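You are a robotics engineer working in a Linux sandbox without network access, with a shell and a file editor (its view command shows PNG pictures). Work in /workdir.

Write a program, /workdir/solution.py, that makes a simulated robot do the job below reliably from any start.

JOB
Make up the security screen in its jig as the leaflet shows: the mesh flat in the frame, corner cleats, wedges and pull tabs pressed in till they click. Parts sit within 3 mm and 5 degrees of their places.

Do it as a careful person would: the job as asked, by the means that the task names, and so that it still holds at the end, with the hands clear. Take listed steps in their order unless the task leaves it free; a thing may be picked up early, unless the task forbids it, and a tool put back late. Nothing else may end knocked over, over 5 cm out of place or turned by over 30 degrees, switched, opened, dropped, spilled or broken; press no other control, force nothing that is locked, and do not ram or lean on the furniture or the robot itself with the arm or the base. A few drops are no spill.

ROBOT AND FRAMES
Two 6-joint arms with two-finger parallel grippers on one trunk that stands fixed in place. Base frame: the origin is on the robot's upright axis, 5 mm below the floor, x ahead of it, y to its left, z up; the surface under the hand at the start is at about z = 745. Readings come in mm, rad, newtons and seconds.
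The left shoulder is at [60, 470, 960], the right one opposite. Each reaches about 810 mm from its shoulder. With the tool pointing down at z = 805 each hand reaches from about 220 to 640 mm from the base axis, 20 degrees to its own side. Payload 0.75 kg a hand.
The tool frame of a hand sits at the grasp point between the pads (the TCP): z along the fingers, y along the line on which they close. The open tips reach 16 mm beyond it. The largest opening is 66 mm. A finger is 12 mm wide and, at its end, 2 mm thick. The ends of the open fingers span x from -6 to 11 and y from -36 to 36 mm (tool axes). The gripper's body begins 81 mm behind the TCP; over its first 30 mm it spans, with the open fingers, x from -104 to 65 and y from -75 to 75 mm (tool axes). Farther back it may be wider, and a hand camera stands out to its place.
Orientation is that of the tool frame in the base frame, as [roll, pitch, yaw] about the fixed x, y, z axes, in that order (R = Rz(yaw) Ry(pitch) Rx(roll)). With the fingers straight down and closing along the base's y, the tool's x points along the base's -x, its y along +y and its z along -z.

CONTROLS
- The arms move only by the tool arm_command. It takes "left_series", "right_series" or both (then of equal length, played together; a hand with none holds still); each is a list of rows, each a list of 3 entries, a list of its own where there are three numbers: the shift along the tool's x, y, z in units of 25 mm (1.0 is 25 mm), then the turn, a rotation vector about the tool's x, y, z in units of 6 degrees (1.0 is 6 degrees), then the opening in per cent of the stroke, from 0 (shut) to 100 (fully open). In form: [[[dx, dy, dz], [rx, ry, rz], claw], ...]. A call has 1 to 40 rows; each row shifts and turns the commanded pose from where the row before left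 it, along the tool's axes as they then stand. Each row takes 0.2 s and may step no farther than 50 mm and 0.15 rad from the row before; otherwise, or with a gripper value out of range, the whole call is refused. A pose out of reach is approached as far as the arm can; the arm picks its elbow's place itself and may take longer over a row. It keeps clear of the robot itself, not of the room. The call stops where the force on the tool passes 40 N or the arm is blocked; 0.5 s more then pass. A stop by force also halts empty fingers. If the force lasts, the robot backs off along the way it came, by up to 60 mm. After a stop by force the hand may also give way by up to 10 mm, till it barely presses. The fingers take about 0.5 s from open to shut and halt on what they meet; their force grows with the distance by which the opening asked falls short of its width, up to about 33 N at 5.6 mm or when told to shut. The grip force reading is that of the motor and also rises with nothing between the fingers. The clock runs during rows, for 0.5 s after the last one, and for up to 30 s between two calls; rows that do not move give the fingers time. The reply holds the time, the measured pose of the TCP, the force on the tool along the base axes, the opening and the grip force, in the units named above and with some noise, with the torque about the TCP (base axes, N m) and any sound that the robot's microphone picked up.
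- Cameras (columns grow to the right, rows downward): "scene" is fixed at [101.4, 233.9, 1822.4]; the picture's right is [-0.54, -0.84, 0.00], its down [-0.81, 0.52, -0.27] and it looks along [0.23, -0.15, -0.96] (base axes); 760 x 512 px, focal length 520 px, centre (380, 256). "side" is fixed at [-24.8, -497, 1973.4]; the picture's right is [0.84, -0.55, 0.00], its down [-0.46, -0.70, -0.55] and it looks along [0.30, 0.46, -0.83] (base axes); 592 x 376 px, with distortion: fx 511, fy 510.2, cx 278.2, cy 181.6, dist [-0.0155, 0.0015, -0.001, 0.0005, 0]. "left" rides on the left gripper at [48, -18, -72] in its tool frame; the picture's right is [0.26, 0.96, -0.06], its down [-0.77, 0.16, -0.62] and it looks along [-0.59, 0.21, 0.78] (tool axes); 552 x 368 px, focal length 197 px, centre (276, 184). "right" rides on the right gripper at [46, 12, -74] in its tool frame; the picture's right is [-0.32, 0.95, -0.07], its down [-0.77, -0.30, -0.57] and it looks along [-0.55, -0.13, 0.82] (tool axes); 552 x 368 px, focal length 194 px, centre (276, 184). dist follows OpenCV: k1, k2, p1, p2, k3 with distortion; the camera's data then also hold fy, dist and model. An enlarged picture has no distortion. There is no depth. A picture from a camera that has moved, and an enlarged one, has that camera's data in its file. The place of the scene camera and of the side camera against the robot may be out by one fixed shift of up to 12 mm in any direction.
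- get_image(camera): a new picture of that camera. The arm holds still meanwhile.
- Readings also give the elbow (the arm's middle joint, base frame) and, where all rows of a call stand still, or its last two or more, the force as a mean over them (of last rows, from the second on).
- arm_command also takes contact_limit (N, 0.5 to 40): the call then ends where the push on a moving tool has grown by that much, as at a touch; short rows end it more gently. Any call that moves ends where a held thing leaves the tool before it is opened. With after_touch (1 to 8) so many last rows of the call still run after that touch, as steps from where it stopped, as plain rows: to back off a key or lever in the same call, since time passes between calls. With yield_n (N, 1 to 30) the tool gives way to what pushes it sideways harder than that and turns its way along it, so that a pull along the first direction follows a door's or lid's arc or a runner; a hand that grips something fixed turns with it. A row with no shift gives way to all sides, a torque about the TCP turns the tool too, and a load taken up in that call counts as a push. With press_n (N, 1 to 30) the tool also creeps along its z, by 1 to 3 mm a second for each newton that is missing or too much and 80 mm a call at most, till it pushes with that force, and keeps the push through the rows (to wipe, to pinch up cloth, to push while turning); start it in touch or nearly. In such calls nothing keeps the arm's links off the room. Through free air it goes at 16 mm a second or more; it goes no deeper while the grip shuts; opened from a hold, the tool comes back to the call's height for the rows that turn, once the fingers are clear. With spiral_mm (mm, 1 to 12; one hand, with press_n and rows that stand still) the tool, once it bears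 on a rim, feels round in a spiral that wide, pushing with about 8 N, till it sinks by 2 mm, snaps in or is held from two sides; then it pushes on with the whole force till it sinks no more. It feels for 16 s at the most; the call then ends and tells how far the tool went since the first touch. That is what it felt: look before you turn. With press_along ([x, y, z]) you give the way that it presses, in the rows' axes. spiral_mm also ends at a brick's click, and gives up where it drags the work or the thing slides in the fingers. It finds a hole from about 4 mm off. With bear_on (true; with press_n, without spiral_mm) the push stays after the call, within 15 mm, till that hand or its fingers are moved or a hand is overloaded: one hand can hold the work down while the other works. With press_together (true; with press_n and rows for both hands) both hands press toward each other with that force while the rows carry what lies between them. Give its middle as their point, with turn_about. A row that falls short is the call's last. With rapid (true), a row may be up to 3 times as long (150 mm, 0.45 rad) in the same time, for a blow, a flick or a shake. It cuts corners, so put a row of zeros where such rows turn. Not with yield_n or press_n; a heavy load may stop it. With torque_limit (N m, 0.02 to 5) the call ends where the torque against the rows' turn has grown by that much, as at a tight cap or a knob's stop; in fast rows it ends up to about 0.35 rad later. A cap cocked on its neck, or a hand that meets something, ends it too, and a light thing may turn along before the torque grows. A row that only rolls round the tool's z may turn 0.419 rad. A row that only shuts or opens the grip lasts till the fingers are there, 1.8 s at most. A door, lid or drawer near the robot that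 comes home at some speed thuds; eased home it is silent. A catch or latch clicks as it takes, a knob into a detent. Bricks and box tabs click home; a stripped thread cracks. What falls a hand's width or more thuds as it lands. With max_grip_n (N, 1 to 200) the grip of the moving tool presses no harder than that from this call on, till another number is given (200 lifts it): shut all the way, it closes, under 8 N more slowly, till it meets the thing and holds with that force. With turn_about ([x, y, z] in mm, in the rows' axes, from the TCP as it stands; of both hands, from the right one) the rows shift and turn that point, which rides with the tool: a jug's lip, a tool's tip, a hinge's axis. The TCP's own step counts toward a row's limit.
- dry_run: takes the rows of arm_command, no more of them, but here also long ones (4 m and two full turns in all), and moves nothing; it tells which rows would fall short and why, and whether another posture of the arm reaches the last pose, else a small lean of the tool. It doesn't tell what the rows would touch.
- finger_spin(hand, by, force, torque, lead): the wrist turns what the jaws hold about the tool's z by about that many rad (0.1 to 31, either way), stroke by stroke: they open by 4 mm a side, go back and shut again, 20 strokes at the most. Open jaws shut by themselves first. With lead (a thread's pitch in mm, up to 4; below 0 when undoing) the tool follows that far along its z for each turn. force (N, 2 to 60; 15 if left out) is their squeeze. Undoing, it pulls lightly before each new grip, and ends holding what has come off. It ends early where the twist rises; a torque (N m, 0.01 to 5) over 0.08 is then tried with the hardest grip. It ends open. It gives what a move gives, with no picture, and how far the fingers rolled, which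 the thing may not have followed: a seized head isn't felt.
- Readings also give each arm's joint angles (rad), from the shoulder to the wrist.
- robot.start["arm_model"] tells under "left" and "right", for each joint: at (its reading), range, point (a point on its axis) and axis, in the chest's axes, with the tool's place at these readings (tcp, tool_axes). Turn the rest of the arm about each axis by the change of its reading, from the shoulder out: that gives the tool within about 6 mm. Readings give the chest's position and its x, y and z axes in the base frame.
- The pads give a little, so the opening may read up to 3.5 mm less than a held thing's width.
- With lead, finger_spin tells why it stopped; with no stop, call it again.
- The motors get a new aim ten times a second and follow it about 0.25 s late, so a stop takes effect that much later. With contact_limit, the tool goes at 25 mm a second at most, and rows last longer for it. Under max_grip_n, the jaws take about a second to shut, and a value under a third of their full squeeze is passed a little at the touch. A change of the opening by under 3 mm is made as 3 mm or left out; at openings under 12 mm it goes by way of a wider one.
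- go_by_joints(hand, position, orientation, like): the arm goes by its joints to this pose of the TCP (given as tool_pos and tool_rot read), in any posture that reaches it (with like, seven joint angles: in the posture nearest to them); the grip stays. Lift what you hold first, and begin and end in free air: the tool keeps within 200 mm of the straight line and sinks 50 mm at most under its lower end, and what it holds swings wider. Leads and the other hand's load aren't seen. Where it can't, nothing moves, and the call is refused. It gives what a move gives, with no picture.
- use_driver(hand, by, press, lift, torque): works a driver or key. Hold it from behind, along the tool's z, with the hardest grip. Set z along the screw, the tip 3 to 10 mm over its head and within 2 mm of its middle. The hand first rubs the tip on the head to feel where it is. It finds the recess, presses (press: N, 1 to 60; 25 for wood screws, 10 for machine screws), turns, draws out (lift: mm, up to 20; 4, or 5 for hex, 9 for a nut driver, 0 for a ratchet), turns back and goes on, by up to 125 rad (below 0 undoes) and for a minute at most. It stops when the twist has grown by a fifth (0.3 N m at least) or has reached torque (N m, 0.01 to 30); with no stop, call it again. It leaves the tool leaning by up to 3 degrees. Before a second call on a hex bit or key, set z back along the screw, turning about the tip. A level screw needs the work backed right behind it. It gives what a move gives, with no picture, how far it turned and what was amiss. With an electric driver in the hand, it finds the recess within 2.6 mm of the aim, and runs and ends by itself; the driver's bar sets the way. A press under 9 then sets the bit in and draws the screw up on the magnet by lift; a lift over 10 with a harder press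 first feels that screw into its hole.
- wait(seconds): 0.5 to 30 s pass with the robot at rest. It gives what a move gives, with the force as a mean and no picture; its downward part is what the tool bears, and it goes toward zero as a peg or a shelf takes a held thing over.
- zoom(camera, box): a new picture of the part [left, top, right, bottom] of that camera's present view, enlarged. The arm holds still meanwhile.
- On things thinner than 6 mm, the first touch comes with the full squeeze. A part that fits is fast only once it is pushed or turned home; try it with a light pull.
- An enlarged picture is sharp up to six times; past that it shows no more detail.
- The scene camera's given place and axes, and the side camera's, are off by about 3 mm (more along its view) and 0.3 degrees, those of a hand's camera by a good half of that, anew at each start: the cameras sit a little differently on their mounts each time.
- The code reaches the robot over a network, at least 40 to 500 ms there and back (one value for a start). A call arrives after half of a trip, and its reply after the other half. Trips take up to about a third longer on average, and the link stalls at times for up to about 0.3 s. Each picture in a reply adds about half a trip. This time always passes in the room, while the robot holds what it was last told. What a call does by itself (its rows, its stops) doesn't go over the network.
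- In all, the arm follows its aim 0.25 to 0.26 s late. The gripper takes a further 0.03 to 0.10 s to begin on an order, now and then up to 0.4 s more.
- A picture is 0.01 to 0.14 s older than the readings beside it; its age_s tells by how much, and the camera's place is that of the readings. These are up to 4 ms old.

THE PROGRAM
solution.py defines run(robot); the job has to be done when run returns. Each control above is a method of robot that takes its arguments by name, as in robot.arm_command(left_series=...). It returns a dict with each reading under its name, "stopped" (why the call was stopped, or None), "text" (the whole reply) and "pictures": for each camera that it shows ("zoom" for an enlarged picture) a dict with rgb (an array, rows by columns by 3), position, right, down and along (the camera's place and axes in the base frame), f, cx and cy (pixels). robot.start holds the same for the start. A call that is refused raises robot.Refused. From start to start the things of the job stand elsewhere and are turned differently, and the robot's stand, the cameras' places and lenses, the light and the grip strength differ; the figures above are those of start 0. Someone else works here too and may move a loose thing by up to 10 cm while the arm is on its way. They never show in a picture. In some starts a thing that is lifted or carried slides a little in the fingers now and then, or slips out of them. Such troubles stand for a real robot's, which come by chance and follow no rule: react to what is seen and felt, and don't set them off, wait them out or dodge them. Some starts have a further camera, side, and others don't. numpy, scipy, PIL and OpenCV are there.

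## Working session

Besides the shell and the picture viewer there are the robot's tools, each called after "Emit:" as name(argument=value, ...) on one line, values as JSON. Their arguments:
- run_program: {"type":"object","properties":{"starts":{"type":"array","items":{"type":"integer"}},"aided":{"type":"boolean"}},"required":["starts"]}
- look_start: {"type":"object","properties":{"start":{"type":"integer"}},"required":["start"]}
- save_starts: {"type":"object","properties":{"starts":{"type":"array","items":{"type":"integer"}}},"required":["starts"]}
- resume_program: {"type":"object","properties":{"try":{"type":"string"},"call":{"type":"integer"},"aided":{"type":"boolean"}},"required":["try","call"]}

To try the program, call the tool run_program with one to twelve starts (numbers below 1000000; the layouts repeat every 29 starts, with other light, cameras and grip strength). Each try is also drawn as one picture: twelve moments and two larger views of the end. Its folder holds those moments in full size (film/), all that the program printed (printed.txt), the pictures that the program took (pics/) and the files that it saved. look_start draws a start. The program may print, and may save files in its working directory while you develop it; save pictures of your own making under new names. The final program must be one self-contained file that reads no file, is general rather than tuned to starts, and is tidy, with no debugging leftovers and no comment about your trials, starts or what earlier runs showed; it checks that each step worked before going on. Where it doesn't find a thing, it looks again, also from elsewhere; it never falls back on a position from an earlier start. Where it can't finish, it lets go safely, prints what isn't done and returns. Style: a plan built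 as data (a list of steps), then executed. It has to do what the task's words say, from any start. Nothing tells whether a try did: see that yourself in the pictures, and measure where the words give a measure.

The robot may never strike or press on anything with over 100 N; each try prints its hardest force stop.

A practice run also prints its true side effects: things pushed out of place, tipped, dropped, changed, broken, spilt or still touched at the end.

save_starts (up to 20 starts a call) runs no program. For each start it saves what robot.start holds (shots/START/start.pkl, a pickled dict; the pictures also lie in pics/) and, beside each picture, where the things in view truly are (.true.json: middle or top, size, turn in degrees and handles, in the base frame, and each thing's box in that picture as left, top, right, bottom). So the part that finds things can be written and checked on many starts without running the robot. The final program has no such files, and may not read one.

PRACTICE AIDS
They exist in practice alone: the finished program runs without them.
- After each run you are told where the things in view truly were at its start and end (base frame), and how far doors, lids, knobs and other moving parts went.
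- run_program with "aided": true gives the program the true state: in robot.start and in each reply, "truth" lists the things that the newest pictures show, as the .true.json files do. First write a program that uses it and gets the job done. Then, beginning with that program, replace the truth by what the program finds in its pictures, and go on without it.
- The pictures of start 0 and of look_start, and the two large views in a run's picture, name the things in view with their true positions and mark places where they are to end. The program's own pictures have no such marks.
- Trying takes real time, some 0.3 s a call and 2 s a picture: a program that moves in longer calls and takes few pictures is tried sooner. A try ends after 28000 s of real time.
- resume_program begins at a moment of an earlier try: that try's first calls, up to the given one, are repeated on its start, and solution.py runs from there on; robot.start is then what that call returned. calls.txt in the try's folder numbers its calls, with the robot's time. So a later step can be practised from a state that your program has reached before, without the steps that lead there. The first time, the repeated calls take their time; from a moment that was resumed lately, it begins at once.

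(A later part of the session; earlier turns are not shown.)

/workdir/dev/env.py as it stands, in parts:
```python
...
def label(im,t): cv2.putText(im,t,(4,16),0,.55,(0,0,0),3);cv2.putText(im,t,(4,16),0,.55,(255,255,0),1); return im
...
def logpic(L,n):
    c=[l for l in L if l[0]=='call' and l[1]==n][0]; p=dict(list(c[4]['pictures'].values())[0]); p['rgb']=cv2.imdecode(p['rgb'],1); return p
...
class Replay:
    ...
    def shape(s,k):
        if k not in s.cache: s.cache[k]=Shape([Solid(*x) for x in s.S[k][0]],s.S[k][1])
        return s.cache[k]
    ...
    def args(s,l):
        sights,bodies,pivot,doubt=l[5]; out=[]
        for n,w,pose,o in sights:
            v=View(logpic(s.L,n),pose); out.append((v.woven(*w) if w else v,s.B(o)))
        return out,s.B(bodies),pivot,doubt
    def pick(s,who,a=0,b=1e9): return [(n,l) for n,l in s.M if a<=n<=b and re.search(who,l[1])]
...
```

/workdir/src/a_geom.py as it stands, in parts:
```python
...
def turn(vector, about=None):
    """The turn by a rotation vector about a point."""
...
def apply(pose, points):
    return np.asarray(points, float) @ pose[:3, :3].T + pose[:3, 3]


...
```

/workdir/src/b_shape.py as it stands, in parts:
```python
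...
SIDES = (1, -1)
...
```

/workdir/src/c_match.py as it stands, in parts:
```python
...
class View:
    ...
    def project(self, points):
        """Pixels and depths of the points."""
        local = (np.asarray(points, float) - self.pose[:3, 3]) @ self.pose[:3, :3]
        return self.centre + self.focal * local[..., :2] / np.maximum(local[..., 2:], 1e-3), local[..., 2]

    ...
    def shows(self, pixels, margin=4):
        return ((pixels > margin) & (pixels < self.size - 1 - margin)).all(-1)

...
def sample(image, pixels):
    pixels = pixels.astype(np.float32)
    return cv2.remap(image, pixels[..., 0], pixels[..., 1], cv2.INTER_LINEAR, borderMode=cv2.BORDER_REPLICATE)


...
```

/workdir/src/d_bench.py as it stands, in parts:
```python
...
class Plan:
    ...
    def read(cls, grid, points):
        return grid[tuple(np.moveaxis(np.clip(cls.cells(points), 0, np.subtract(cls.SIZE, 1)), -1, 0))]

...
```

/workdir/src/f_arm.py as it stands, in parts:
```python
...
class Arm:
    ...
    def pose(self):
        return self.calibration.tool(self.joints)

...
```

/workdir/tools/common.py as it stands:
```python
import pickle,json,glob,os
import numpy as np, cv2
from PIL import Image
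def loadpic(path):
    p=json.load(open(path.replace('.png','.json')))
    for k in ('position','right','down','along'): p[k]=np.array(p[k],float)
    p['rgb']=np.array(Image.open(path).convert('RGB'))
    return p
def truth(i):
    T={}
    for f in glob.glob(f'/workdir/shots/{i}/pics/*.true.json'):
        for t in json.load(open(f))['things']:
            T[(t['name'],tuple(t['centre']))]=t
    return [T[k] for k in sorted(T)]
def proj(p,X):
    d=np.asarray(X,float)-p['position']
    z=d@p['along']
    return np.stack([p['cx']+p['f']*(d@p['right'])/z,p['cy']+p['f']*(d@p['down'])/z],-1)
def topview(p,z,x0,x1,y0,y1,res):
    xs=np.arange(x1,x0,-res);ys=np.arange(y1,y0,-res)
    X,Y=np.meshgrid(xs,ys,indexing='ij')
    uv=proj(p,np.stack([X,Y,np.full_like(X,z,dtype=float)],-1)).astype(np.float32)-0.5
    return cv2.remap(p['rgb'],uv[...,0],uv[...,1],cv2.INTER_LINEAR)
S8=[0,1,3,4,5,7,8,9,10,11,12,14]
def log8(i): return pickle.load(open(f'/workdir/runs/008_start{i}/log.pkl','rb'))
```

View /tmp/a.png

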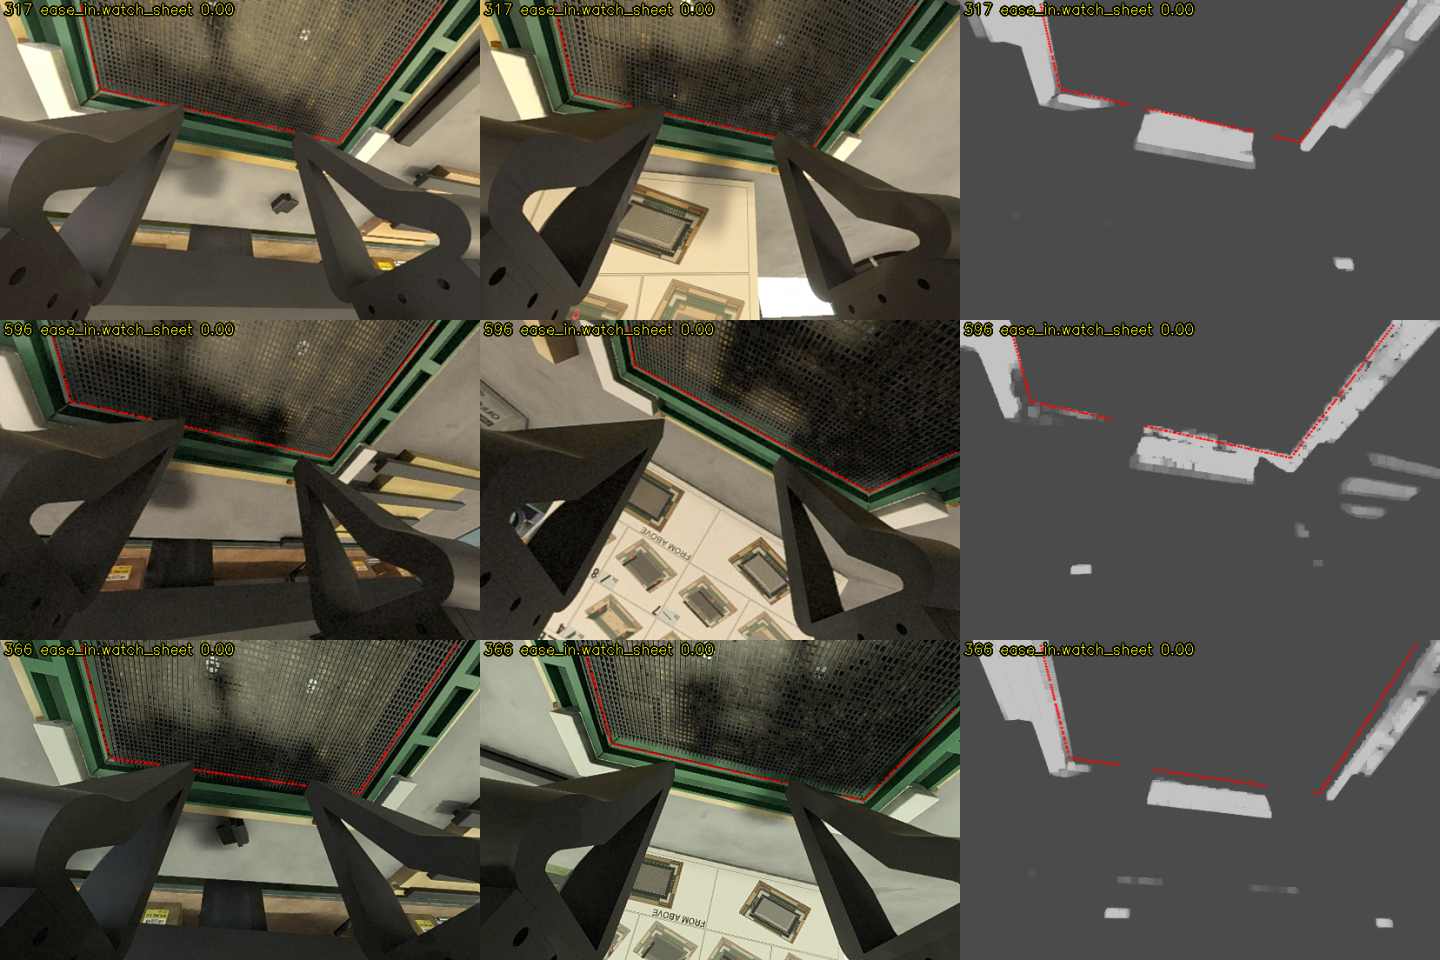

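```bash
cd /workdir && cat > /tmp/m3.py <<'EOF'
exec(open('/workdir/dev/env.py').read())
rows=[]
for i in (0,4,5,9,11,14):
    R=Replay('018_start%d'%i); n,l=R.pick('watch_sheet')[0]; sights,(b,),piv,_=R.args(l); s=b.shape.high[0]/90
    def strip(v,pose,x,y):
        u=np.mgrid[-14:14:.2,-24:14:.2].T[...,::-1]; P=np.dstack([(u+(90*s,60*s))*(x,y),np.full(u.shape[:2],1.6)])
        px=v.project(apply(pose,P))[0]; im=sample(v.rgb,px)*v.shows(px)[...,None]
        return (255*(im/255)**.55).clip(0,255).astype('u1').transpose(1,0,2)
    ims=[]
    for k,(v,_) in enumerate(sights):
        for x in (1,-1): ims.append(strip(v,b.pose@turn(k*np.pi*Z),x,-1))
    Zs=[(m,ll) for m,ll in R.pick('examine',n,n+40) if ll[5][0][0][1] and ll[5][0][0][1][1]]
    for x in (1,-1): ims.append(strip(R.args(Zs[0][1])[0][0][0],b.pose,x,-x) if Zs else ims[0]*0)
    rows.append(label(np.ascontiguousarray(np.hstack([np.pad(m,((0,4),(0,4),(0,0)),constant_values=255) for m in ims])),str(i)))
Image.fromarray(np.vstack(rows)).save('/tmp/a.png')
EOF
python3 /tmp/m3.py
```

```text
(no output)
```

View /tmp/a.png

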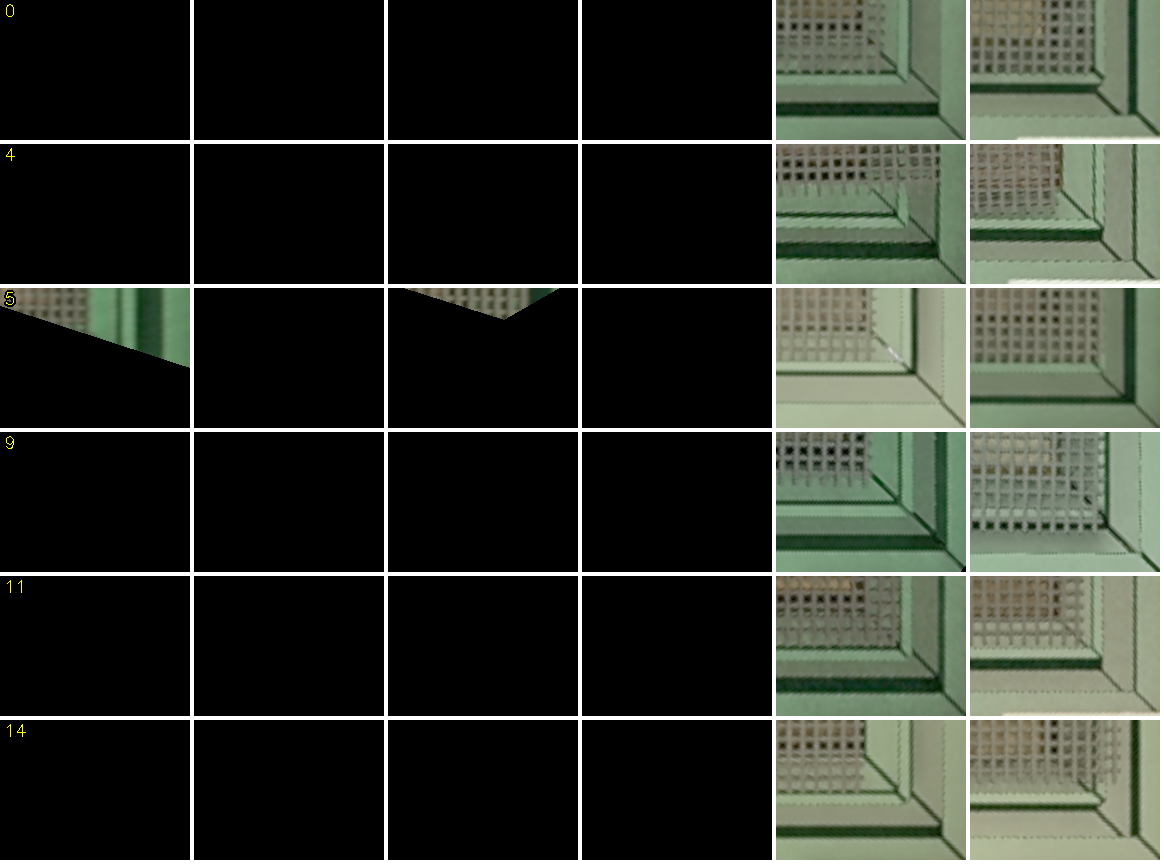

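```bash
cd /workdir && cat > /tmp/m4.py <<'EOF'
exec(open('/workdir/dev/env.py').read())
D=[]
for i in (0,4,5,9,11,12,14):
    R=Replay('018_start%d'%i); n,l=R.pick('watch_sheet')[0]; sights,(b,),piv,_=R.args(l); s=b.shape.high[0]/90
    Zs=[(m,ll) for m,ll in R.pick('examine',n,9999) if ll[5][0][0][1] and ll[5][0][0][1][1] and ll[5][0][0][2][2,3]>1500]
    tr=[t for ll in R.L if ll[0]=='call' and ll[1]==Zs[0][0] for t in ll[4]['truth']]
    D.append((i,s,b.pose,[logpic(R.L,m) for m in sorted({m for m,_ in Zs})[:12]],[(R.S[k],p) for k,p in l[5][0][0][3]],tr))
pickle.dump(D,open('/tmp/meshes.pkl','wb')); print(D[0][-1][:2])
EOF
python3 /tmp/m4.py; cat > /tmp/m5.py <<'EOF'
exec(open('/workdir/dev/env.py').read())
rows=[]
for i,s,pose,pics,others,tr in pickle.load(open('/tmp/meshes.pkl','rb')):
    v=min(map(View,pics),key=lambda v:np.linalg.norm(v.project(pose[:3,3])[0]-v.size/2))
    def amp(frame,along,out,pitch):
        P=np.dstack([*np.meshgrid(along,out),np.full((len(out),len(along)),.5)])
        t=np.log(sample(v.rgb,v.project(apply(frame,P))[0])+20)
        return np.linalg.norm(np.einsum('oac,a->oc',t-t.mean(1,keepdims=True),np.hanning(len(along))*np.exp(2j*np.pi*along/pitch)),axis=1)/len(along)*2
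    ps=np.arange(2.4,3.4,.01); best=[ps[np.argmax([amp(pose@turn(k*np.pi/2*Z),np.arange(-40,40,.3),np.arange(-20,20,1.),p).mean() for p in ps])] for k in (0,1)]
    print(i,round(s,3),np.array(best),np.array(best)/s, v.focal/v.project(pose[:3,3])[1])
    ims=[]
    for side in range(4):
        L,reach=(90*s,60*s)[::SIDES[side%2]]; im=np.full((110,300,3),255,'u1'); cv2.line(im,(150,0),(150,110),(180,180,180))
        for c,col in zip((-.55,0,.55),((255,0,0),(0,160,0),(0,0,255))):
            a=amp(pose@turn(side*np.pi/2*Z),c*L+np.arange(-20,20,.3),reach+np.arange(-15,15,.1),best[0])
            cv2.polylines(im,[np.c_[np.arange(300),np.clip(-np.log10(a/.3)*40,0,109)].astype('i4')],False,col)
        ims.append(np.pad(im,((0,2),(0,2),(0,0))))
    rows.append(label(np.ascontiguousarray(np.hstack(ims)),str(i)))
Image.fromarray(np.vstack(rows)).save('/tmp/a.png')
EOF
python3 /tmp/m5.py
```

```text
[{'name': 'long frame bar', 'centre': [383.0, 96.0, 764.0], 'size': [240.0, 36.0, 14.0], 'yaw': -85.0, 'tilt': 0, 'foot_top_z': [757.0, 771.0]}, {'name': 'short frame bar', 'centre': [446.0, 205.0, 764.0], 'size': [179.0, 36.0, 14.0], 'yaw': -175.0, 'tilt': 0, 'foot_top_z': [757.0, 771.0]}]
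0 0.998 [2.59 2.6 ] [2.59 2.6 ] 2.080839109350576
4 0.977 [2.55 2.55] [2.61 2.61] 2.120467509294671
5 0.977 [2.58 2.55] [2.64 2.61] 2.120905121579907
9 1.074 [2.83 2.8 ] [2.64 2.61] 1.9427975013894605
11 1.02 [2.66 2.66] [2.61 2.61] 2.040853558639342
12 1.032 [2.71 2.77] [2.63 2.68] 2.029102584901686
14 1.04 [2.71 2.71] [2.6 2.6] 2.007219277734365
```

View /tmp/a.png

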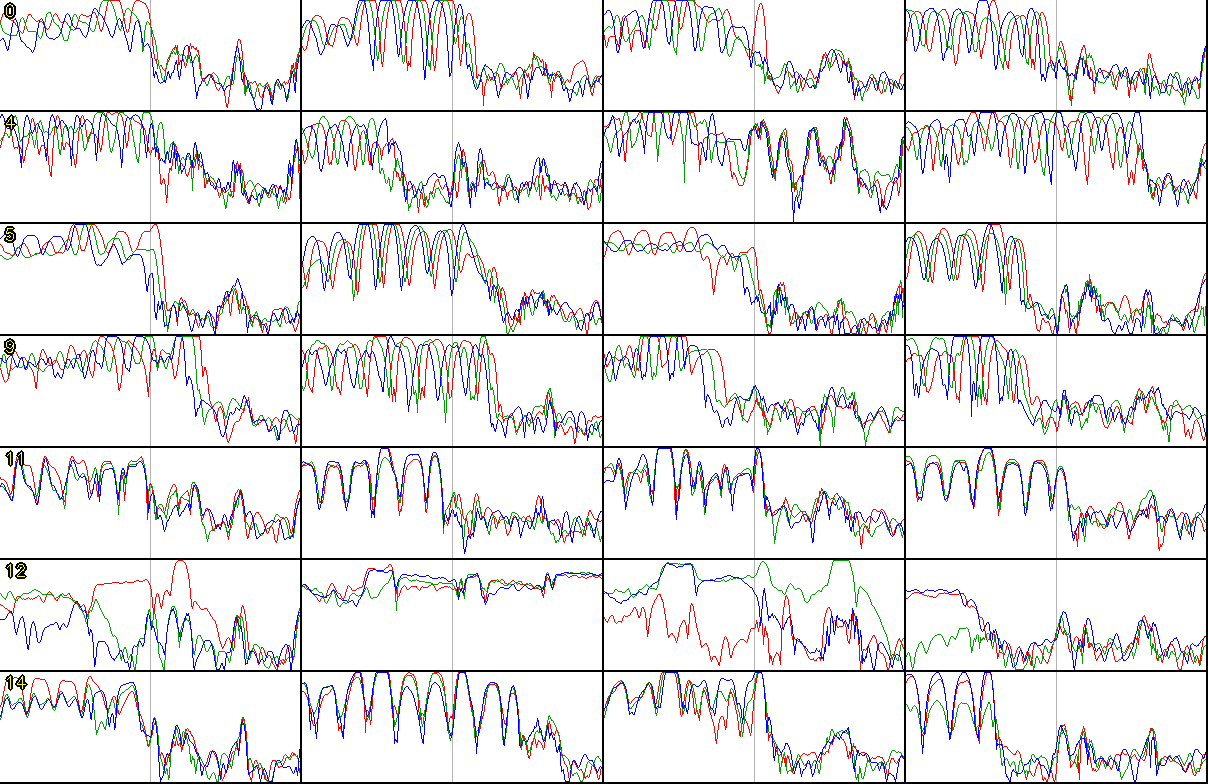

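```bash
cd /workdir && wc -l src/*.py && cat src/a_geom.py src/b_shape.py
```

```text
   94 src/a_geom.py
  206 src/b_shape.py
  245 src/c_match.py
  334 src/d_bench.py
  120 src/e_kin.py
  194 src/f_arm.py
  304 src/g_plan.py
  440 src/h_work.py
 1937 total
"""Makes up the small security screen in its jig, in the order of the leaflet.

Every part has a solid model.  The scene camera finds the jig and the loose parts; the hand cameras
match the same models' edges to steer the fingers onto a part and the held part into its seat.
Lengths are in mm, angles in rad, poses are 4 x 4 matrices.
"""
import contextlib
import copy
import functools
import itertools
import re
from collections import Counter, namedtuple

import cv2
import numpy as np
from scipy.spatial.transform import Rotation

DEG = np.pi / 180
X, Y, Z = np.eye(3)
SHOULDERS = {'left': np.array([60.0, 470.0, 960.0]), 'right': np.array([60.0, -470.0, 960.0])}


class Trouble(Exception):
    """Something did not work out as it should."""


class Lost(Trouble):
    """It is no longer known where a thing is."""

    def __init__(self, thing, how):
        super().__init__(f'the {thing.kind.name} {how}')
        self.thing = thing


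# ---------------------------------------------------------------- poses

def unit(v):
    return v / np.maximum(np.linalg.norm(v, axis=-1, keepdims=True), 1e-12)


def shift(x, y=None, z=None):
    pose = np.eye(4)
    pose[:3, 3] = x if y is None else (x, y, z)
    return pose


def turn(vector, about=None):
    """The turn by a rotation vector about a point."""
    pose = np.eye(4)
    pose[:3, :3] = cv2.Rodrigues(np.asarray(vector, float))[0]
    if about is not None:
        pose[:3, 3] = about - pose[:3, :3] @ about
    return pose


def inv(pose):
    back = np.eye(4)
    back[:3, :3] = pose[:3, :3].T
    back[:3, 3] = -pose[:3, :3].T @ pose[:3, 3]
    return back


def apply(pose, points):
    return np.asarray(points, float) @ pose[:3, :3].T + pose[:3, 3]


def rotvec(pose):
    return Rotation.from_matrix(pose[:3, :3]).as_rotvec()


def twisted(pose, twist, about=None):
    """The pose shifted by twist[:3] and turned by twist[3:] about a point (its origin by default)."""
    return shift(twist[:3]) @ turn(twist[3:], pose[:3, 3] if about is None else about) @ pose


def twist_between(start, end, about=None):
    about = start[:3, 3] if about is None else about
    motion = end @ inv(start)
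    return np.r_[apply(motion, about) - about, rotvec(motion)]


def apart(first, second, points):
    """How far the points of a body move, at most, along each axis between two of its poses."""
    return np.abs(apply(first, points) - apply(second, points)).max(0)


def heading(pose):
    return np.arctan2(pose[1, 0], pose[0, 0])


def wrap(angle):
    return (angle + np.pi) % (2 * np.pi) - np.pi


# ---------------------------------------------------------------- solid models

# A solid is a convex body through rings of equally many points; its edges may be rounded.
Solid = namedtuple('Solid', 'rings colour rounding', defaults=(0.0,))
Body = namedtuple('Body', 'shape pose')

GREY, YELLOW, BROWN, GREEN = (120, 120, 118), (215, 180, 105), (190, 140, 80), (48, 92, 60)
WHITE, DARK, BLACK = (225, 222, 210), (58, 58, 56), (44, 44, 44)


def block(xs, ys, zs, colour, rounding=0.0, top=None, foot=None):
    """A box; top and foot give the width and height of a chamfer there."""
    (x0, x1), (y0, y1), (z0, z1) = sorted(xs), sorted(ys), zs
    levels = [(z0, foot[0]), (z0 + foot[1], 0)] if foot else [(z0, 0)]
    levels += [(z1 - top[1], 0), (z1, top[0])] if top else [(z1, 0)]
    return Solid([[(x0 + d, y0 + d, z), (x1 - d, y0 + d, z), (x1 - d, y1 - d, z), (x0 + d, y1 - d, z)]
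                  for z, d in levels], colour, rounding)


def faces_and_edges(rings):
    """The planes of a convex solid, and its edges with the normals of the two faces beside each."""
    count, sides = rings.shape[:2]
    following = np.roll(rings, -1, 1)
    walls = np.cross(following[1:] - rings[:-1], rings[1:] - following[:-1]).reshape(-1, 3)
    lids = [np.cross(ring[1] - ring[0], ring[2] - ring[0]) for ring in (rings[0], rings[-1])]
    anchors = np.vstack([rings[:-1].reshape(-1, 3), rings[0, 0], rings[-1, 0]])
    normals = unit(np.vstack([walls, lids]))
    normals *= np.sign(((anchors - rings.mean((0, 1))) * normals).sum(1))[:, None]
    edges = []
    for level, i in itertools.product(range(count), range(sides)):
        below = (level - 1) * sides + i if level else -2
        above = level * sides + i if level < count - 1 else -1
        edges.append((rings[level, i], following[level, i], normals[below], normals[above]))
        if level < count - 1:
            beside = level * sides + (i - 1) % sides
            edges.append((rings[level, i], rings[level + 1, i], normals[beside], normals[above]))
    return np.c_[normals, (normals * anchors).sum(1)], edges


class Shape:
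    """A union of solids, with points sampled along their edges."""
    SPACING = 1.2

    def __init__(self, solids, scale=1.0):
        planes, rows, corners = [], [], []
        for solid in solids:
            rings = np.array(solid.rings, float) * scale
            faces, edges = faces_and_edges(rings)
            planes.append(faces)
            corners.append(rings.reshape(-1, 3))
            for a, b, first, second in edges:
                count = max(1, round(np.linalg.norm(b - a) / self.SPACING))
                points = a + np.outer((np.arange(count) + 0.5) / count, b - a)
                rows.append(np.c_[points, np.tile(np.r_[unit(b - a), first, second, solid.rounding], (count, 1))])
        most = max(len(faces) for faces in planes)
        planes = np.array([faces[np.arange(most) % len(faces)] for faces in planes])
        self.normals, self.offsets = planes[..., :3], planes[..., 3]
        self.colours = np.array([solid.colour for solid in solids], float)
        self.lows, self.highs = (np.array([pick(c, axis=0) for c in corners]) for pick in (np.min, np.max))
        self.corners = np.vstack(corners)
        self.low, self.high = self.corners.min(0), self.corners.max(0)
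        self.middle = (self.low + self.high) / 2
        self.radius = np.linalg.norm(self.high - self.low) / 2
        rows = np.vstack(rows)
        self.points, self.tangents, self.first, self.second = np.split(rows[:, :12], 4, axis=1)
        self.rounding = rows[:, 12]
        self.rank = np.arange(len(rows)) * 0.6180339887 % 1
        self.probes = np.vstack([self.corners, self.points[self.rank < 0.2]])

    def distance(self, points, within=30.0):
        """About how far the points lie outside the shape, up to a limit; below zero inside."""
        result = np.full(len(points), within)
        near = np.flatnonzero(((points > self.low - within) & (points < self.high + within)).all(1))
        if len(near):
            heights = (points[near] @ self.normals.reshape(-1, 3).T).reshape(-1, *self.offsets.shape)
            result[near] = np.minimum((heights - self.offsets).max(2).min(1), within)
        return result

    def cast(self, eye, rays):
        """For the rays that hit the shape: their numbers, lengths, and the normals and colours they meet."""
        rays = np.where(np.abs(rays) < 1e-9, 1e-9, rays)

        def passes(low, high, directions):
            a, b = (low - eye) / directions, (high - eye) / directions
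            return np.maximum(np.minimum(a, b).max(-1), 0) <= np.maximum(a, b).min(-1)

        near = np.flatnonzero(passes(self.low, self.high, rays))
        ray, solid = np.nonzero(passes(self.lows, self.highs, rays[near, None]))
        ray = near[ray]
        rate = np.einsum('nkj,nj->nk', self.normals[solid], rays[ray])
        rate = np.where(np.abs(rate) < 1e-12, 1e-12, rate)
        crossing = (self.offsets - self.normals @ eye)[solid] / rate
        entries = np.where(rate < 0, crossing, -np.inf)
        length = entries.max(1)
        hits = np.flatnonzero((length > 0) & (length < np.where(rate > 0, crossing, np.inf).min(1)))
        hits = hits[np.argsort(length[hits])]
        hits = hits[np.unique(ray[hits], return_index=True)[1]]
        return ray[hits], length[hits], self.normals[solid[hits], entries[hits].argmax(1)], self.colours[solid[hits]]


def gap(body, others, within=30.0):
    """About how far a body is from the nearest of the others, up to a limit."""
    least = within
    for other in others:
        motion = inv(other.pose) @ body.pose
        spacing = np.linalg.norm(apply(motion, body.shape.middle) - other.shape.middle)
        if spacing < body.shape.radius + other.shape.radius + within:
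            least = min(least, other.shape.distance(apply(motion, body.shape.probes), within).min(),
                        body.shape.distance(apply(inv(motion), other.shape.probes), within).min())
    return least


SIDES = (1, -1)
QUARTERS = tuple(itertools.product(SIDES, SIDES))
FRAME_LONG, FRAME_SHORT = 120.0, 90.0
BAR_WIDTH, BAR_HEIGHT, BAR_FLOOR, BAR_LEDGE = 36.0, 14.0, 6.0, 11.4
PLATE, STOP_HEIGHT, REST_HEIGHT, BOARD_FLOOR, WIRE_PITCH = 12.0, 6.8, 26.5, 9.0, 3.0


def jig_solids():
    """Origin in the middle of the plate's top, x along the long bars."""
    solids = [block((-140, 140), (-110, 110), (-PLATE, 0), YELLOW, 1.5)]
    stops = (((120.4, 134.4), (44.4, 104.4)), ((74.4, 122.4), (90.4, 104.4)), ((58, 83.6), (28, 53.6)))
    for (a, b), (xs, ys) in itertools.product(QUARTERS, stops):
        solids.append(block(np.multiply(a, xs), np.multiply(b, ys), (0, STOP_HEIGHT), BROWN, top=(2, 3)))
    return solids


def bar_solids(half, pocket):
    """Origin under the middle of the outer wall, y inward."""
    steps = (0, 2.4, 14.8, 20.9, 27.3, 29.3, BAR_WIDTH)
    heights = (BAR_HEIGHT, BAR_FLOOR, BAR_HEIGHT, BAR_FLOOR, BAR_HEIGHT, BAR_LEDGE)
    solids = [Solid([[(end * (half - 0.35 - y), y, z) for y, z in ((a, 0), (b, 0), (b, h), (a, h))]
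                     for end in SIDES], GREEN) for a, b, h in zip(steps, steps[1:], heights)]
    ribs = [block((end * 13.3, end * 19), (2.4, 14.8), (BAR_FLOOR, BAR_HEIGHT), GREEN) for end in SIDES]
    return solids + ribs * pocket


def cleat_solids():
    """Origin under the outer corner, the legs along x and y."""
    head, plug = ((0.3, 48.3), (0.3, 15.2)), ((2.7, 47.3), (2.7, 14.5))
    return ([block(*head[::way], (7.8, 15.6), WHITE, 1.0) for way in SIDES]
            + [block(*plug[::way], (0, 7.8), WHITE, foot=(1.2, 1.8)) for way in SIDES])


def wedge_solids(half, tongue):
    """Origin under the middle of the tongue, x along it."""
    return [block((-half, half), (-8, 8), (7, 15), DARK, 1.5),
            block((-tongue, tongue), (-3, 3), (0, 7), DARK, foot=(1.1, 1.4))]


def tab_solids():
    """Origin under the middle of the plug, x along it."""
    return [block((-13, 13), (-5.8, 5.8), (0, 7.8), DARK, foot=(1.2, 1.8)),
            block((-16, 16), (-6.7, 6.7), (7.8, 12), DARK, 0.9),
            block((-13, 13), (-3.5, 3.5), (12, 28.6), DARK, 2.0)]


def mesh_solids():
    return [block((-90, 90), (-60, 60), (0, 2), DARK)]


def rest_solids():
    """The room that the rest takes up under the mesh, however it is turned."""
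    ring = [(62, -26), (62, 26), (38, 50), (-38, 50), (-62, 26), (-62, -26), (-38, -50), (38, -50)]
    return [Solid([[(x, y, z) for x, y in ring] for z in (0, REST_HEIGHT - 3)], BROWN)]


def board_solids():
    """Origin under the middle of the wedge board, x along its four grooves."""
    walls = (-78, -66.3, -59.7, -24.3, -17.7, 17.7, 24.3, 59.7, 66.3, 78)
    return ([block((-70, 70), (-78, 78), (0, BOARD_FLOOR), YELLOW)]
            + [block((-70, 70), ys, (BOARD_FLOOR, 16), YELLOW) for ys in zip(walls[::2], walls[1::2])])


TIP = np.array([3.4, 0.0, 15.4])
FINGER_SECTIONS = ((15.4, -1.3, 8.6, -0.1, 0.7), (-30, -16.3, 17.9, 3.6, 20.5), (-62, -30, 26, 5, 36))


@functools.lru_cache(maxsize=200)
def finger_shape(opening, sections=FINGER_SECTIONS):
    """Both fingers in the tool frame."""
    solids = []
    for side in SIDES:
        rings = [[(x, side * (opening / 2 + y), z) for x, y in ((x0, y0), (x1, y0), (x1, y1), (x0, y1))]
                 for z, x0, x1, y0, y1 in sections]
        solids += [Solid(pair, BLACK) for pair in zip(rings, rings[1:])]
    return Shape(solids)


GRIPPER = Shape([block((-104, 65), (-75, 75), (-111, -81), BLACK), block((-60, 60), (-60, 60), (-230, -111), BLACK),
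                 block((28, 68), (-42, 42), (-81, -60), BLACK)])


def trunk_solids():
    """The robot's plinth, and the room that each arm keeps free round its own foot."""
    ring = [97 * turn(k * np.pi / 4 * Z)[:3, 0] for k in range(8)]
    feet = [Solid([shoulder + ring + z * Z for z in (-220, 40)], BLACK) for shoulder in SHOULDERS.values()]
    return [block((-100, 160), (-590, 590), (740, 800), BLACK), *feet]


def leaflet_solids():
    """Origin under the middle of the lower edge; it leans back along y."""
    return [Solid([[(x, 0, 0), (x, 155, 270), (x, 220, 0)] for x in (-225, 225)], WHITE)]
```

```bash
cd /workdir && cat src/c_match.py
```

```text
# ---------------------------------------------------------------- matching models to pictures

Edges = namedtuple('Edges', 'points normals contrast weight blur')
Match = namedtuple('Match', 'motion information score share count')


class View:
    """A picture with the pose of its camera (x right, y down, z along the view)."""

    def __init__(self, picture, pose=None):
        self.rgb = np.asarray(picture['rgb'], np.float32)
        self.focal = picture['f']
        self.centre = np.array([picture['cx'], picture['cy']]) - 0.5
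        self.size = np.array(self.rgb.shape[1::-1])
        self.told = shift(np.array(picture['position'], float))
        u, _, v = np.linalg.svd(np.array([picture[axis] for axis in ('right', 'down', 'along')], float).T)
        self.told[:3, :3] = u @ v
        self.pose = self.told if pose is None else pose
        self.smooth = cv2.GaussianBlur(self.rgb, (0, 0), 0.6)

    def project(self, points):
        """Pixels and depths of the points."""
        local = (np.asarray(points, float) - self.pose[:3, 3]) @ self.pose[:3, :3]
        return self.centre + self.focal * local[..., :2] / np.maximum(local[..., 2:], 1e-3), local[..., 2]

    def rays(self, pixels):
        """Directions through the pixels, each of unit depth."""
        flat = (np.asarray(pixels, float) - self.centre) / self.focal
        return flat @ self.pose[:3, :2].T + self.pose[:3, 2]

    def shows(self, pixels, margin=4):
        return ((pixels > margin) & (pixels < self.size - 1 - margin)).all(-1)

    def woven(self, point, on_frame):
        """A copy in which wire mesh near the point shows as a plain dark sheet.

        It differs from its own shadow by its weave, and from the finely ribbed frame by not being green.
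        """
        patch = np.ones([int(WIRE_PITCH * self.focal / self.project(point)[1] / 2) * 2 + 3] * 2)
        if on_frame:
            green = cv2.morphologyEx(np.log(self.smooth + 8) @ np.float32((-0.5, 1, -0.5)), cv2.MORPH_OPEN, patch[2:, 2:])
            plain, full = np.percentile(green, (40, 97))
            mesh = np.clip(1.7 - 2.2 * (green - plain) / (full - plain + 0.01), 0, 1)
        else:
            tone = np.log(self.smooth.mean(2) + 20)
            weave = (cv2.morphologyEx(tone, cv2.MORPH_CLOSE, patch) - cv2.morphologyEx(tone, cv2.MORPH_OPEN, patch)) ** 2
            mesh = weave / (weave + (0.04 + 2 * np.sqrt(np.percentile(weave, 25))) ** 2)
        view = copy.copy(self)
        view.smooth = np.float32(np.dstack([130 - 80 * mesh] * 3))
        return view


def sample(image, pixels):
    pixels = pixels.astype(np.float32)
    return cv2.remap(image, pixels[..., 0], pixels[..., 1], cv2.INTER_LINEAR, borderMode=cv2.BORDER_REPLICATE)


def first_hits(view, pixels, bodies, floor):
    """Depth, point, normal and colour of what the models show at the pixels; the table is the backdrop."""
    eye, rays = view.pose[:3, 3], view.rays(pixels)
    depth = (floor - eye[2]) / np.minimum(rays[:, 2], -1e-3)
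    normals, colours = np.tile(Z, (len(rays), 1)), np.tile(np.array(GREY, float), (len(rays), 1))
    nearest = np.full(len(rays), np.inf)
    for shape, pose in bodies:
        hit, length, normal, colour = shape.cast(apply(inv(pose), eye), rays @ pose[:3, :3])
        nearer = length < nearest[hit]
        hit = hit[nearer]
        nearest[hit], normals[hit], colours[hit] = length[nearer], normal[nearer] @ pose[:3, :3].T, colour[nearer]
    return nearest, eye + rays * np.where(np.isfinite(nearest), nearest, depth)[:, None], normals, colours


def visible_edges(view, bodies, others, most=700):
    """Points on those edges of the bodies that should show in the view, with the contrast to expect."""
    eye, found = view.pose[:3, 3], []
    for shape, pose in bodies:
        points, tangents = apply(pose, shape.points), shape.tangents @ pose[:3, :3].T
        pixels, depth = view.project(points)
        run = view.project(points + Shape.SPACING * tangents)[0] - pixels
        rank = shape.rank / np.maximum(np.linalg.norm(run, axis=1), 1e-6)
        use = view.shows(pixels) & (depth > 20) & (rank < 0.3)
        found.append((points[use], tangents[use], pixels[use], depth[use], unit(run[use]), rank[use],
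                      shape.first[use] @ pose[:3, :3].T, shape.second[use] @ pose[:3, :3].T, shape.rounding[use]))
    found = [np.concatenate(column) for column in zip(*found)]
    facing = np.array([((eye - found[0]) * normals).sum(1) > 0 for normals in found[6:8]])
    use = np.flatnonzero(facing.any(0))
    use = use[np.argsort(found[5][use])[:3 * most]]
    points, tangents, pixels, depth, run, _, first, second, rounding = (column[use] for column in found)
    outline = ~facing.all(0)[use]
    across = run[:, ::-1] * (-1, 1)

    beside = np.vstack([pixels - 1.1 * across, pixels + 1.1 * across])
    hits = first_hits(view, beside, [*bodies, *others], points[:, 2].min(initial=eye[2]) - 1)
    depths, spots, normals, colours = (np.array(np.split(column, 2)) for column in hits)
    own = np.abs(((points - spots) * normals).sum(2)) < 0.1
    tones = np.log(colours * (0.65 + 0.35 * normals[..., 2:]) + 20)
    step = np.log((colours[1] + 20) / (colours[0] + 20))
    lighter = step.mean(1, keepdims=True)
    by_hue = (np.abs(lighter) < 0.2) & (np.ptp(step, axis=1, keepdims=True) > 0.35)
    contrast = np.where(by_hue, 1.5 * (step - lighter), tones[1] - tones[0])
    strength = np.linalg.norm(contrast, axis=1)
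    seen = (own | (depths > depth)).all(0) & ((strength > 0.02) | ~own.all(0) | (normals[0] != normals[1]).any(1))

    skin = unit(np.cross(points - eye, tangents))
    skin = np.where(outline[:, None], skin * np.sign((skin * (first + second)).sum(1))[:, None], unit(first + second))
    points = points + rounding[:, None] * (skin - first - second)
    blur = np.hypot(1, np.where(outline, 0.1, 0.6) * rounding * view.focal / depth)
    sure = (strength > 0.45) & (colours[0] != colours[1]).any(1)
    use = np.flatnonzero(seen)[:most]
    return Edges(points[use], across[use], (unit(contrast) * sure[:, None])[use],
                 np.where(sure, 1.0, np.clip(strength, 0.25, 0.6))[use], blur[use])


def edge_rates(view, edges, pivot):
    """How far each edge point moves across its edge, in pixels, for each component of a twist."""
    pixels, depth = view.project(edges.points)
    slope = np.c_[edges.normals * view.focal, -(edges.normals * (pixels - view.centre)).sum(1)] / depth[:, None]
    slope = slope @ view.pose[:3, :3].T
    return np.c_[slope, np.cross(edges.points - pivot, slope)]


def edge_evidence(steps, contrast, half):
    """How much the steps of log colour look like the expected edges, from 0 to 1."""
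    size = np.where(contrast.any(-1), np.maximum((steps * contrast).sum(-1), 0) / 2, np.linalg.norm(steps, axis=-1))
    return size ** 2 / (size ** 2 + half ** 2)


def edge_peaks(view, edges, reach, count):
    """The likeliest picture edges across each model edge: their offsets in pixels and their evidence."""
    offsets = np.arange(-reach - 2, reach + 2.01, 0.5)
    lines = view.project(edges.points)[0][:, None] + offsets[:, None] * edges.normals[:, None]
    along = edges.normals[:, None, ::-1] * (-1, 1)
    profile = sum(sample(view.smooth, lines + k * along) for k in (-2.4, -1.2, 0, 1.2, 2.4)) / 5
    slope = np.linalg.norm(profile[:, 4:-2] - profile[:, 2:-4], axis=2)
    before, here, after = slope[:, :-2], slope[:, 1:-1], slope[:, 2:]
    tones = np.log(profile + 20)
    evidence = edge_evidence(tones[:, 7:-1] - tones[:, 1:-7], edges.contrast[:, None], 0.12)
    evidence *= (here >= before) & (here > after)
    places = offsets[4:-4] + np.clip(0.25 * (before - after) / np.minimum(before - 2 * here + after, -1e-6), -1, 1)
    best = np.argsort(-evidence, axis=1)[:, :count]
    return np.take_along_axis(places, best, 1), np.take_along_axis(evidence, best, 1)


def draws(covariance, count):
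    """Twists spread by the covariance; the first is zero."""
    values, axes = np.linalg.eigh(covariance)
    noise = np.random.default_rng(count).standard_normal((count, 6))
    noise[0] = 0
    return noise * np.sqrt(np.maximum(values, 0)) @ axes.T


def distinct(twists, scores, rates, spacing, count):
    """The best twists that move the edges differently from each other."""
    metric, kept = rates.T @ rates / len(rates), []
    twists = twists[np.argsort(-scores)]
    while len(twists) and len(kept) < count:
        kept.append(twists[0])
        gaps = twists - twists[0]
        twists = twists[((gaps @ metric) * gaps).sum(1) > spacing ** 2]
    return kept


def rough_twists(view, edges, pivot, doubt, count):
    """Searches widely, on a blurred picture, for twists that lay the model's edges near edges."""
    rates = edge_rates(view, edges, pivot)
    edges = Edges(*(column[:220] for column in edges))
    tones = np.log(view.smooth + 20)
    stiffness = np.linalg.inv(doubt)

    def scores(twists, blur):
        image = cv2.GaussianBlur(tones, (0, 0), blur)
        turns = Rotation.from_rotvec(twists[:, 3:]).as_matrix()
        pixels = view.project((edges.points - pivot) @ turns.transpose(0, 2, 1) + (pivot + twists[:, None, :3]))[0]
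        steps = sample(image, pixels + 1.5 * blur * edges.normals) - sample(image, pixels - 1.5 * blur * edges.normals)
        fit = edge_evidence(steps, edges.contrast.astype(np.float32), 0.25) @ edges.weight / edges.weight.sum()
        return fit - 0.004 * ((twists @ stiffness) * twists).sum(1)

    twists = 1.2 * draws(doubt, 2500)
    for blur, keep in ((4.0, 24), (2.5, 16)):
        best = distinct(twists, scores(twists, blur), rates, 1.5 * blur, keep)
        local = np.linalg.inv(stiffness + rates.T @ rates / len(rates) / (0.6 * blur) ** 2)
        twists = (np.array(best)[:, None] + draws(local, 60)).reshape(-1, 6)
    return distinct(twists, scores(twists, 2.0), rates, 6.0, count)


def settle(rates, peaks, edges, stiffness, pull, twists, windows):
    """Moves each twist to where the model's edges lie on peaks; gives the best, its fit and information."""
    places, evidence = (column.astype(np.float32) for column in peaks)
    products = (rates[:, :, None] * rates[:, None]).reshape(-1, 36)
    for window in windows:
        width = (window * edges.blur).astype(np.float32)
        moved = (twists @ rates.T).astype(np.float32)
        bond = evidence / (1 + ((places - moved[..., None]) / width[:, None]) ** 2) ** 2
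        choice = bond.argmax(2)
        aims = places[np.arange(len(places)), choice]
        bond = np.take_along_axis(bond, choice[..., None], 2)[..., 0] * edges.weight
        weights = bond / width ** 2
        information = (weights @ products).reshape(-1, 6, 6)
        twists = np.linalg.solve(information + stiffness, ((weights * aims) @ rates + stiffness @ pull)[..., None])[..., 0]
    best = np.argmax(bond.sum(1) - 0.7 * (((twists - pull) @ stiffness) * (twists - pull)).sum(1))
    return twists[best], bond[best].sum(), information[best]


def match(sights, bodies, pivot, doubt):
    """The rigid motion of the bodies that fits the pictures best.

    sights are pairs of a view and the other bodies in it; doubt is the covariance of a twist about the pivot.
    """
    stiffness = np.linalg.inv(doubt)
    nothing = Match(np.eye(4), np.zeros((6, 6)), -np.inf, 0.0, 0.0)

    def refined(motion, reach, starts, windows):
        moved = [Body(shape, motion @ pose) for shape, pose in bodies]
        about = apply(motion, pivot)
        traced = [(view, visible_edges(view, moved, others)) for view, others in sights]
        traced = [(view, edges) for view, edges in traced if len(edges.points) > 5]
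        if not traced:
            return nothing
        rates = np.vstack([edge_rates(view, edges, about) for view, edges in traced])
        peaks = [np.vstack(column) for column in zip(*(edge_peaks(*pair, reach, 2 + reach // 4) for pair in traced))]
        edges = Edges(*(np.concatenate(column) for column in zip(*(edges for _, edges in traced))))
        local = np.linalg.inv(stiffness + rates.T @ rates / len(rates) / (reach / 5) ** 2)
        pull = -twist_between(np.eye(4), motion, pivot)
        twist, fit, information = settle(rates, peaks, edges, stiffness, pull, draws(local, starts), windows)
        total = edges.weight.sum()
        score = fit - 0.3 * total - 0.7 * (twist - pull) @ stiffness @ (twist - pull)
        return Match(twisted(motion, twist, about), information, score, fit / total, fit)

    view, others = sights[0]
    edges = visible_edges(view, bodies, others)
    if len(edges.points) <= 5:
        return nothing
    rates = edge_rates(view, edges, pivot)
    spread = np.sqrt(((rates @ doubt) * rates).sum(1).mean())
    twists = rough_twists(view, edges, pivot, doubt, 3) if spread > 4 else [np.zeros(6)]
    trials = [refined(twisted(np.eye(4), twist, pivot), 12, 40, (4, 3, 2.5, 2, 1.5, 1.5)) for twist in twists]
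    trials = [refined(trial.motion, 6, 8, (2.5, 2, 1.5, 1.5)) for trial in sorted(trials, key=lambda t: -t.score)[:2]]
    return refined(max(trials, key=lambda trial: trial.score).motion, 4, 1, (1.5, 1.3, 1.3, 1.3))


def doubt_of(shifts, turns, axes=np.eye(3)):
    """The covariance of a twist from its deviations, in mm and degrees, along the given axes."""
    frame = np.kron(np.eye(2), axes[:3, :3])
    return frame @ np.diag(np.r_[np.ones(3) * shifts, np.ones(3) * turns * DEG] ** 2) @ frame.T
```

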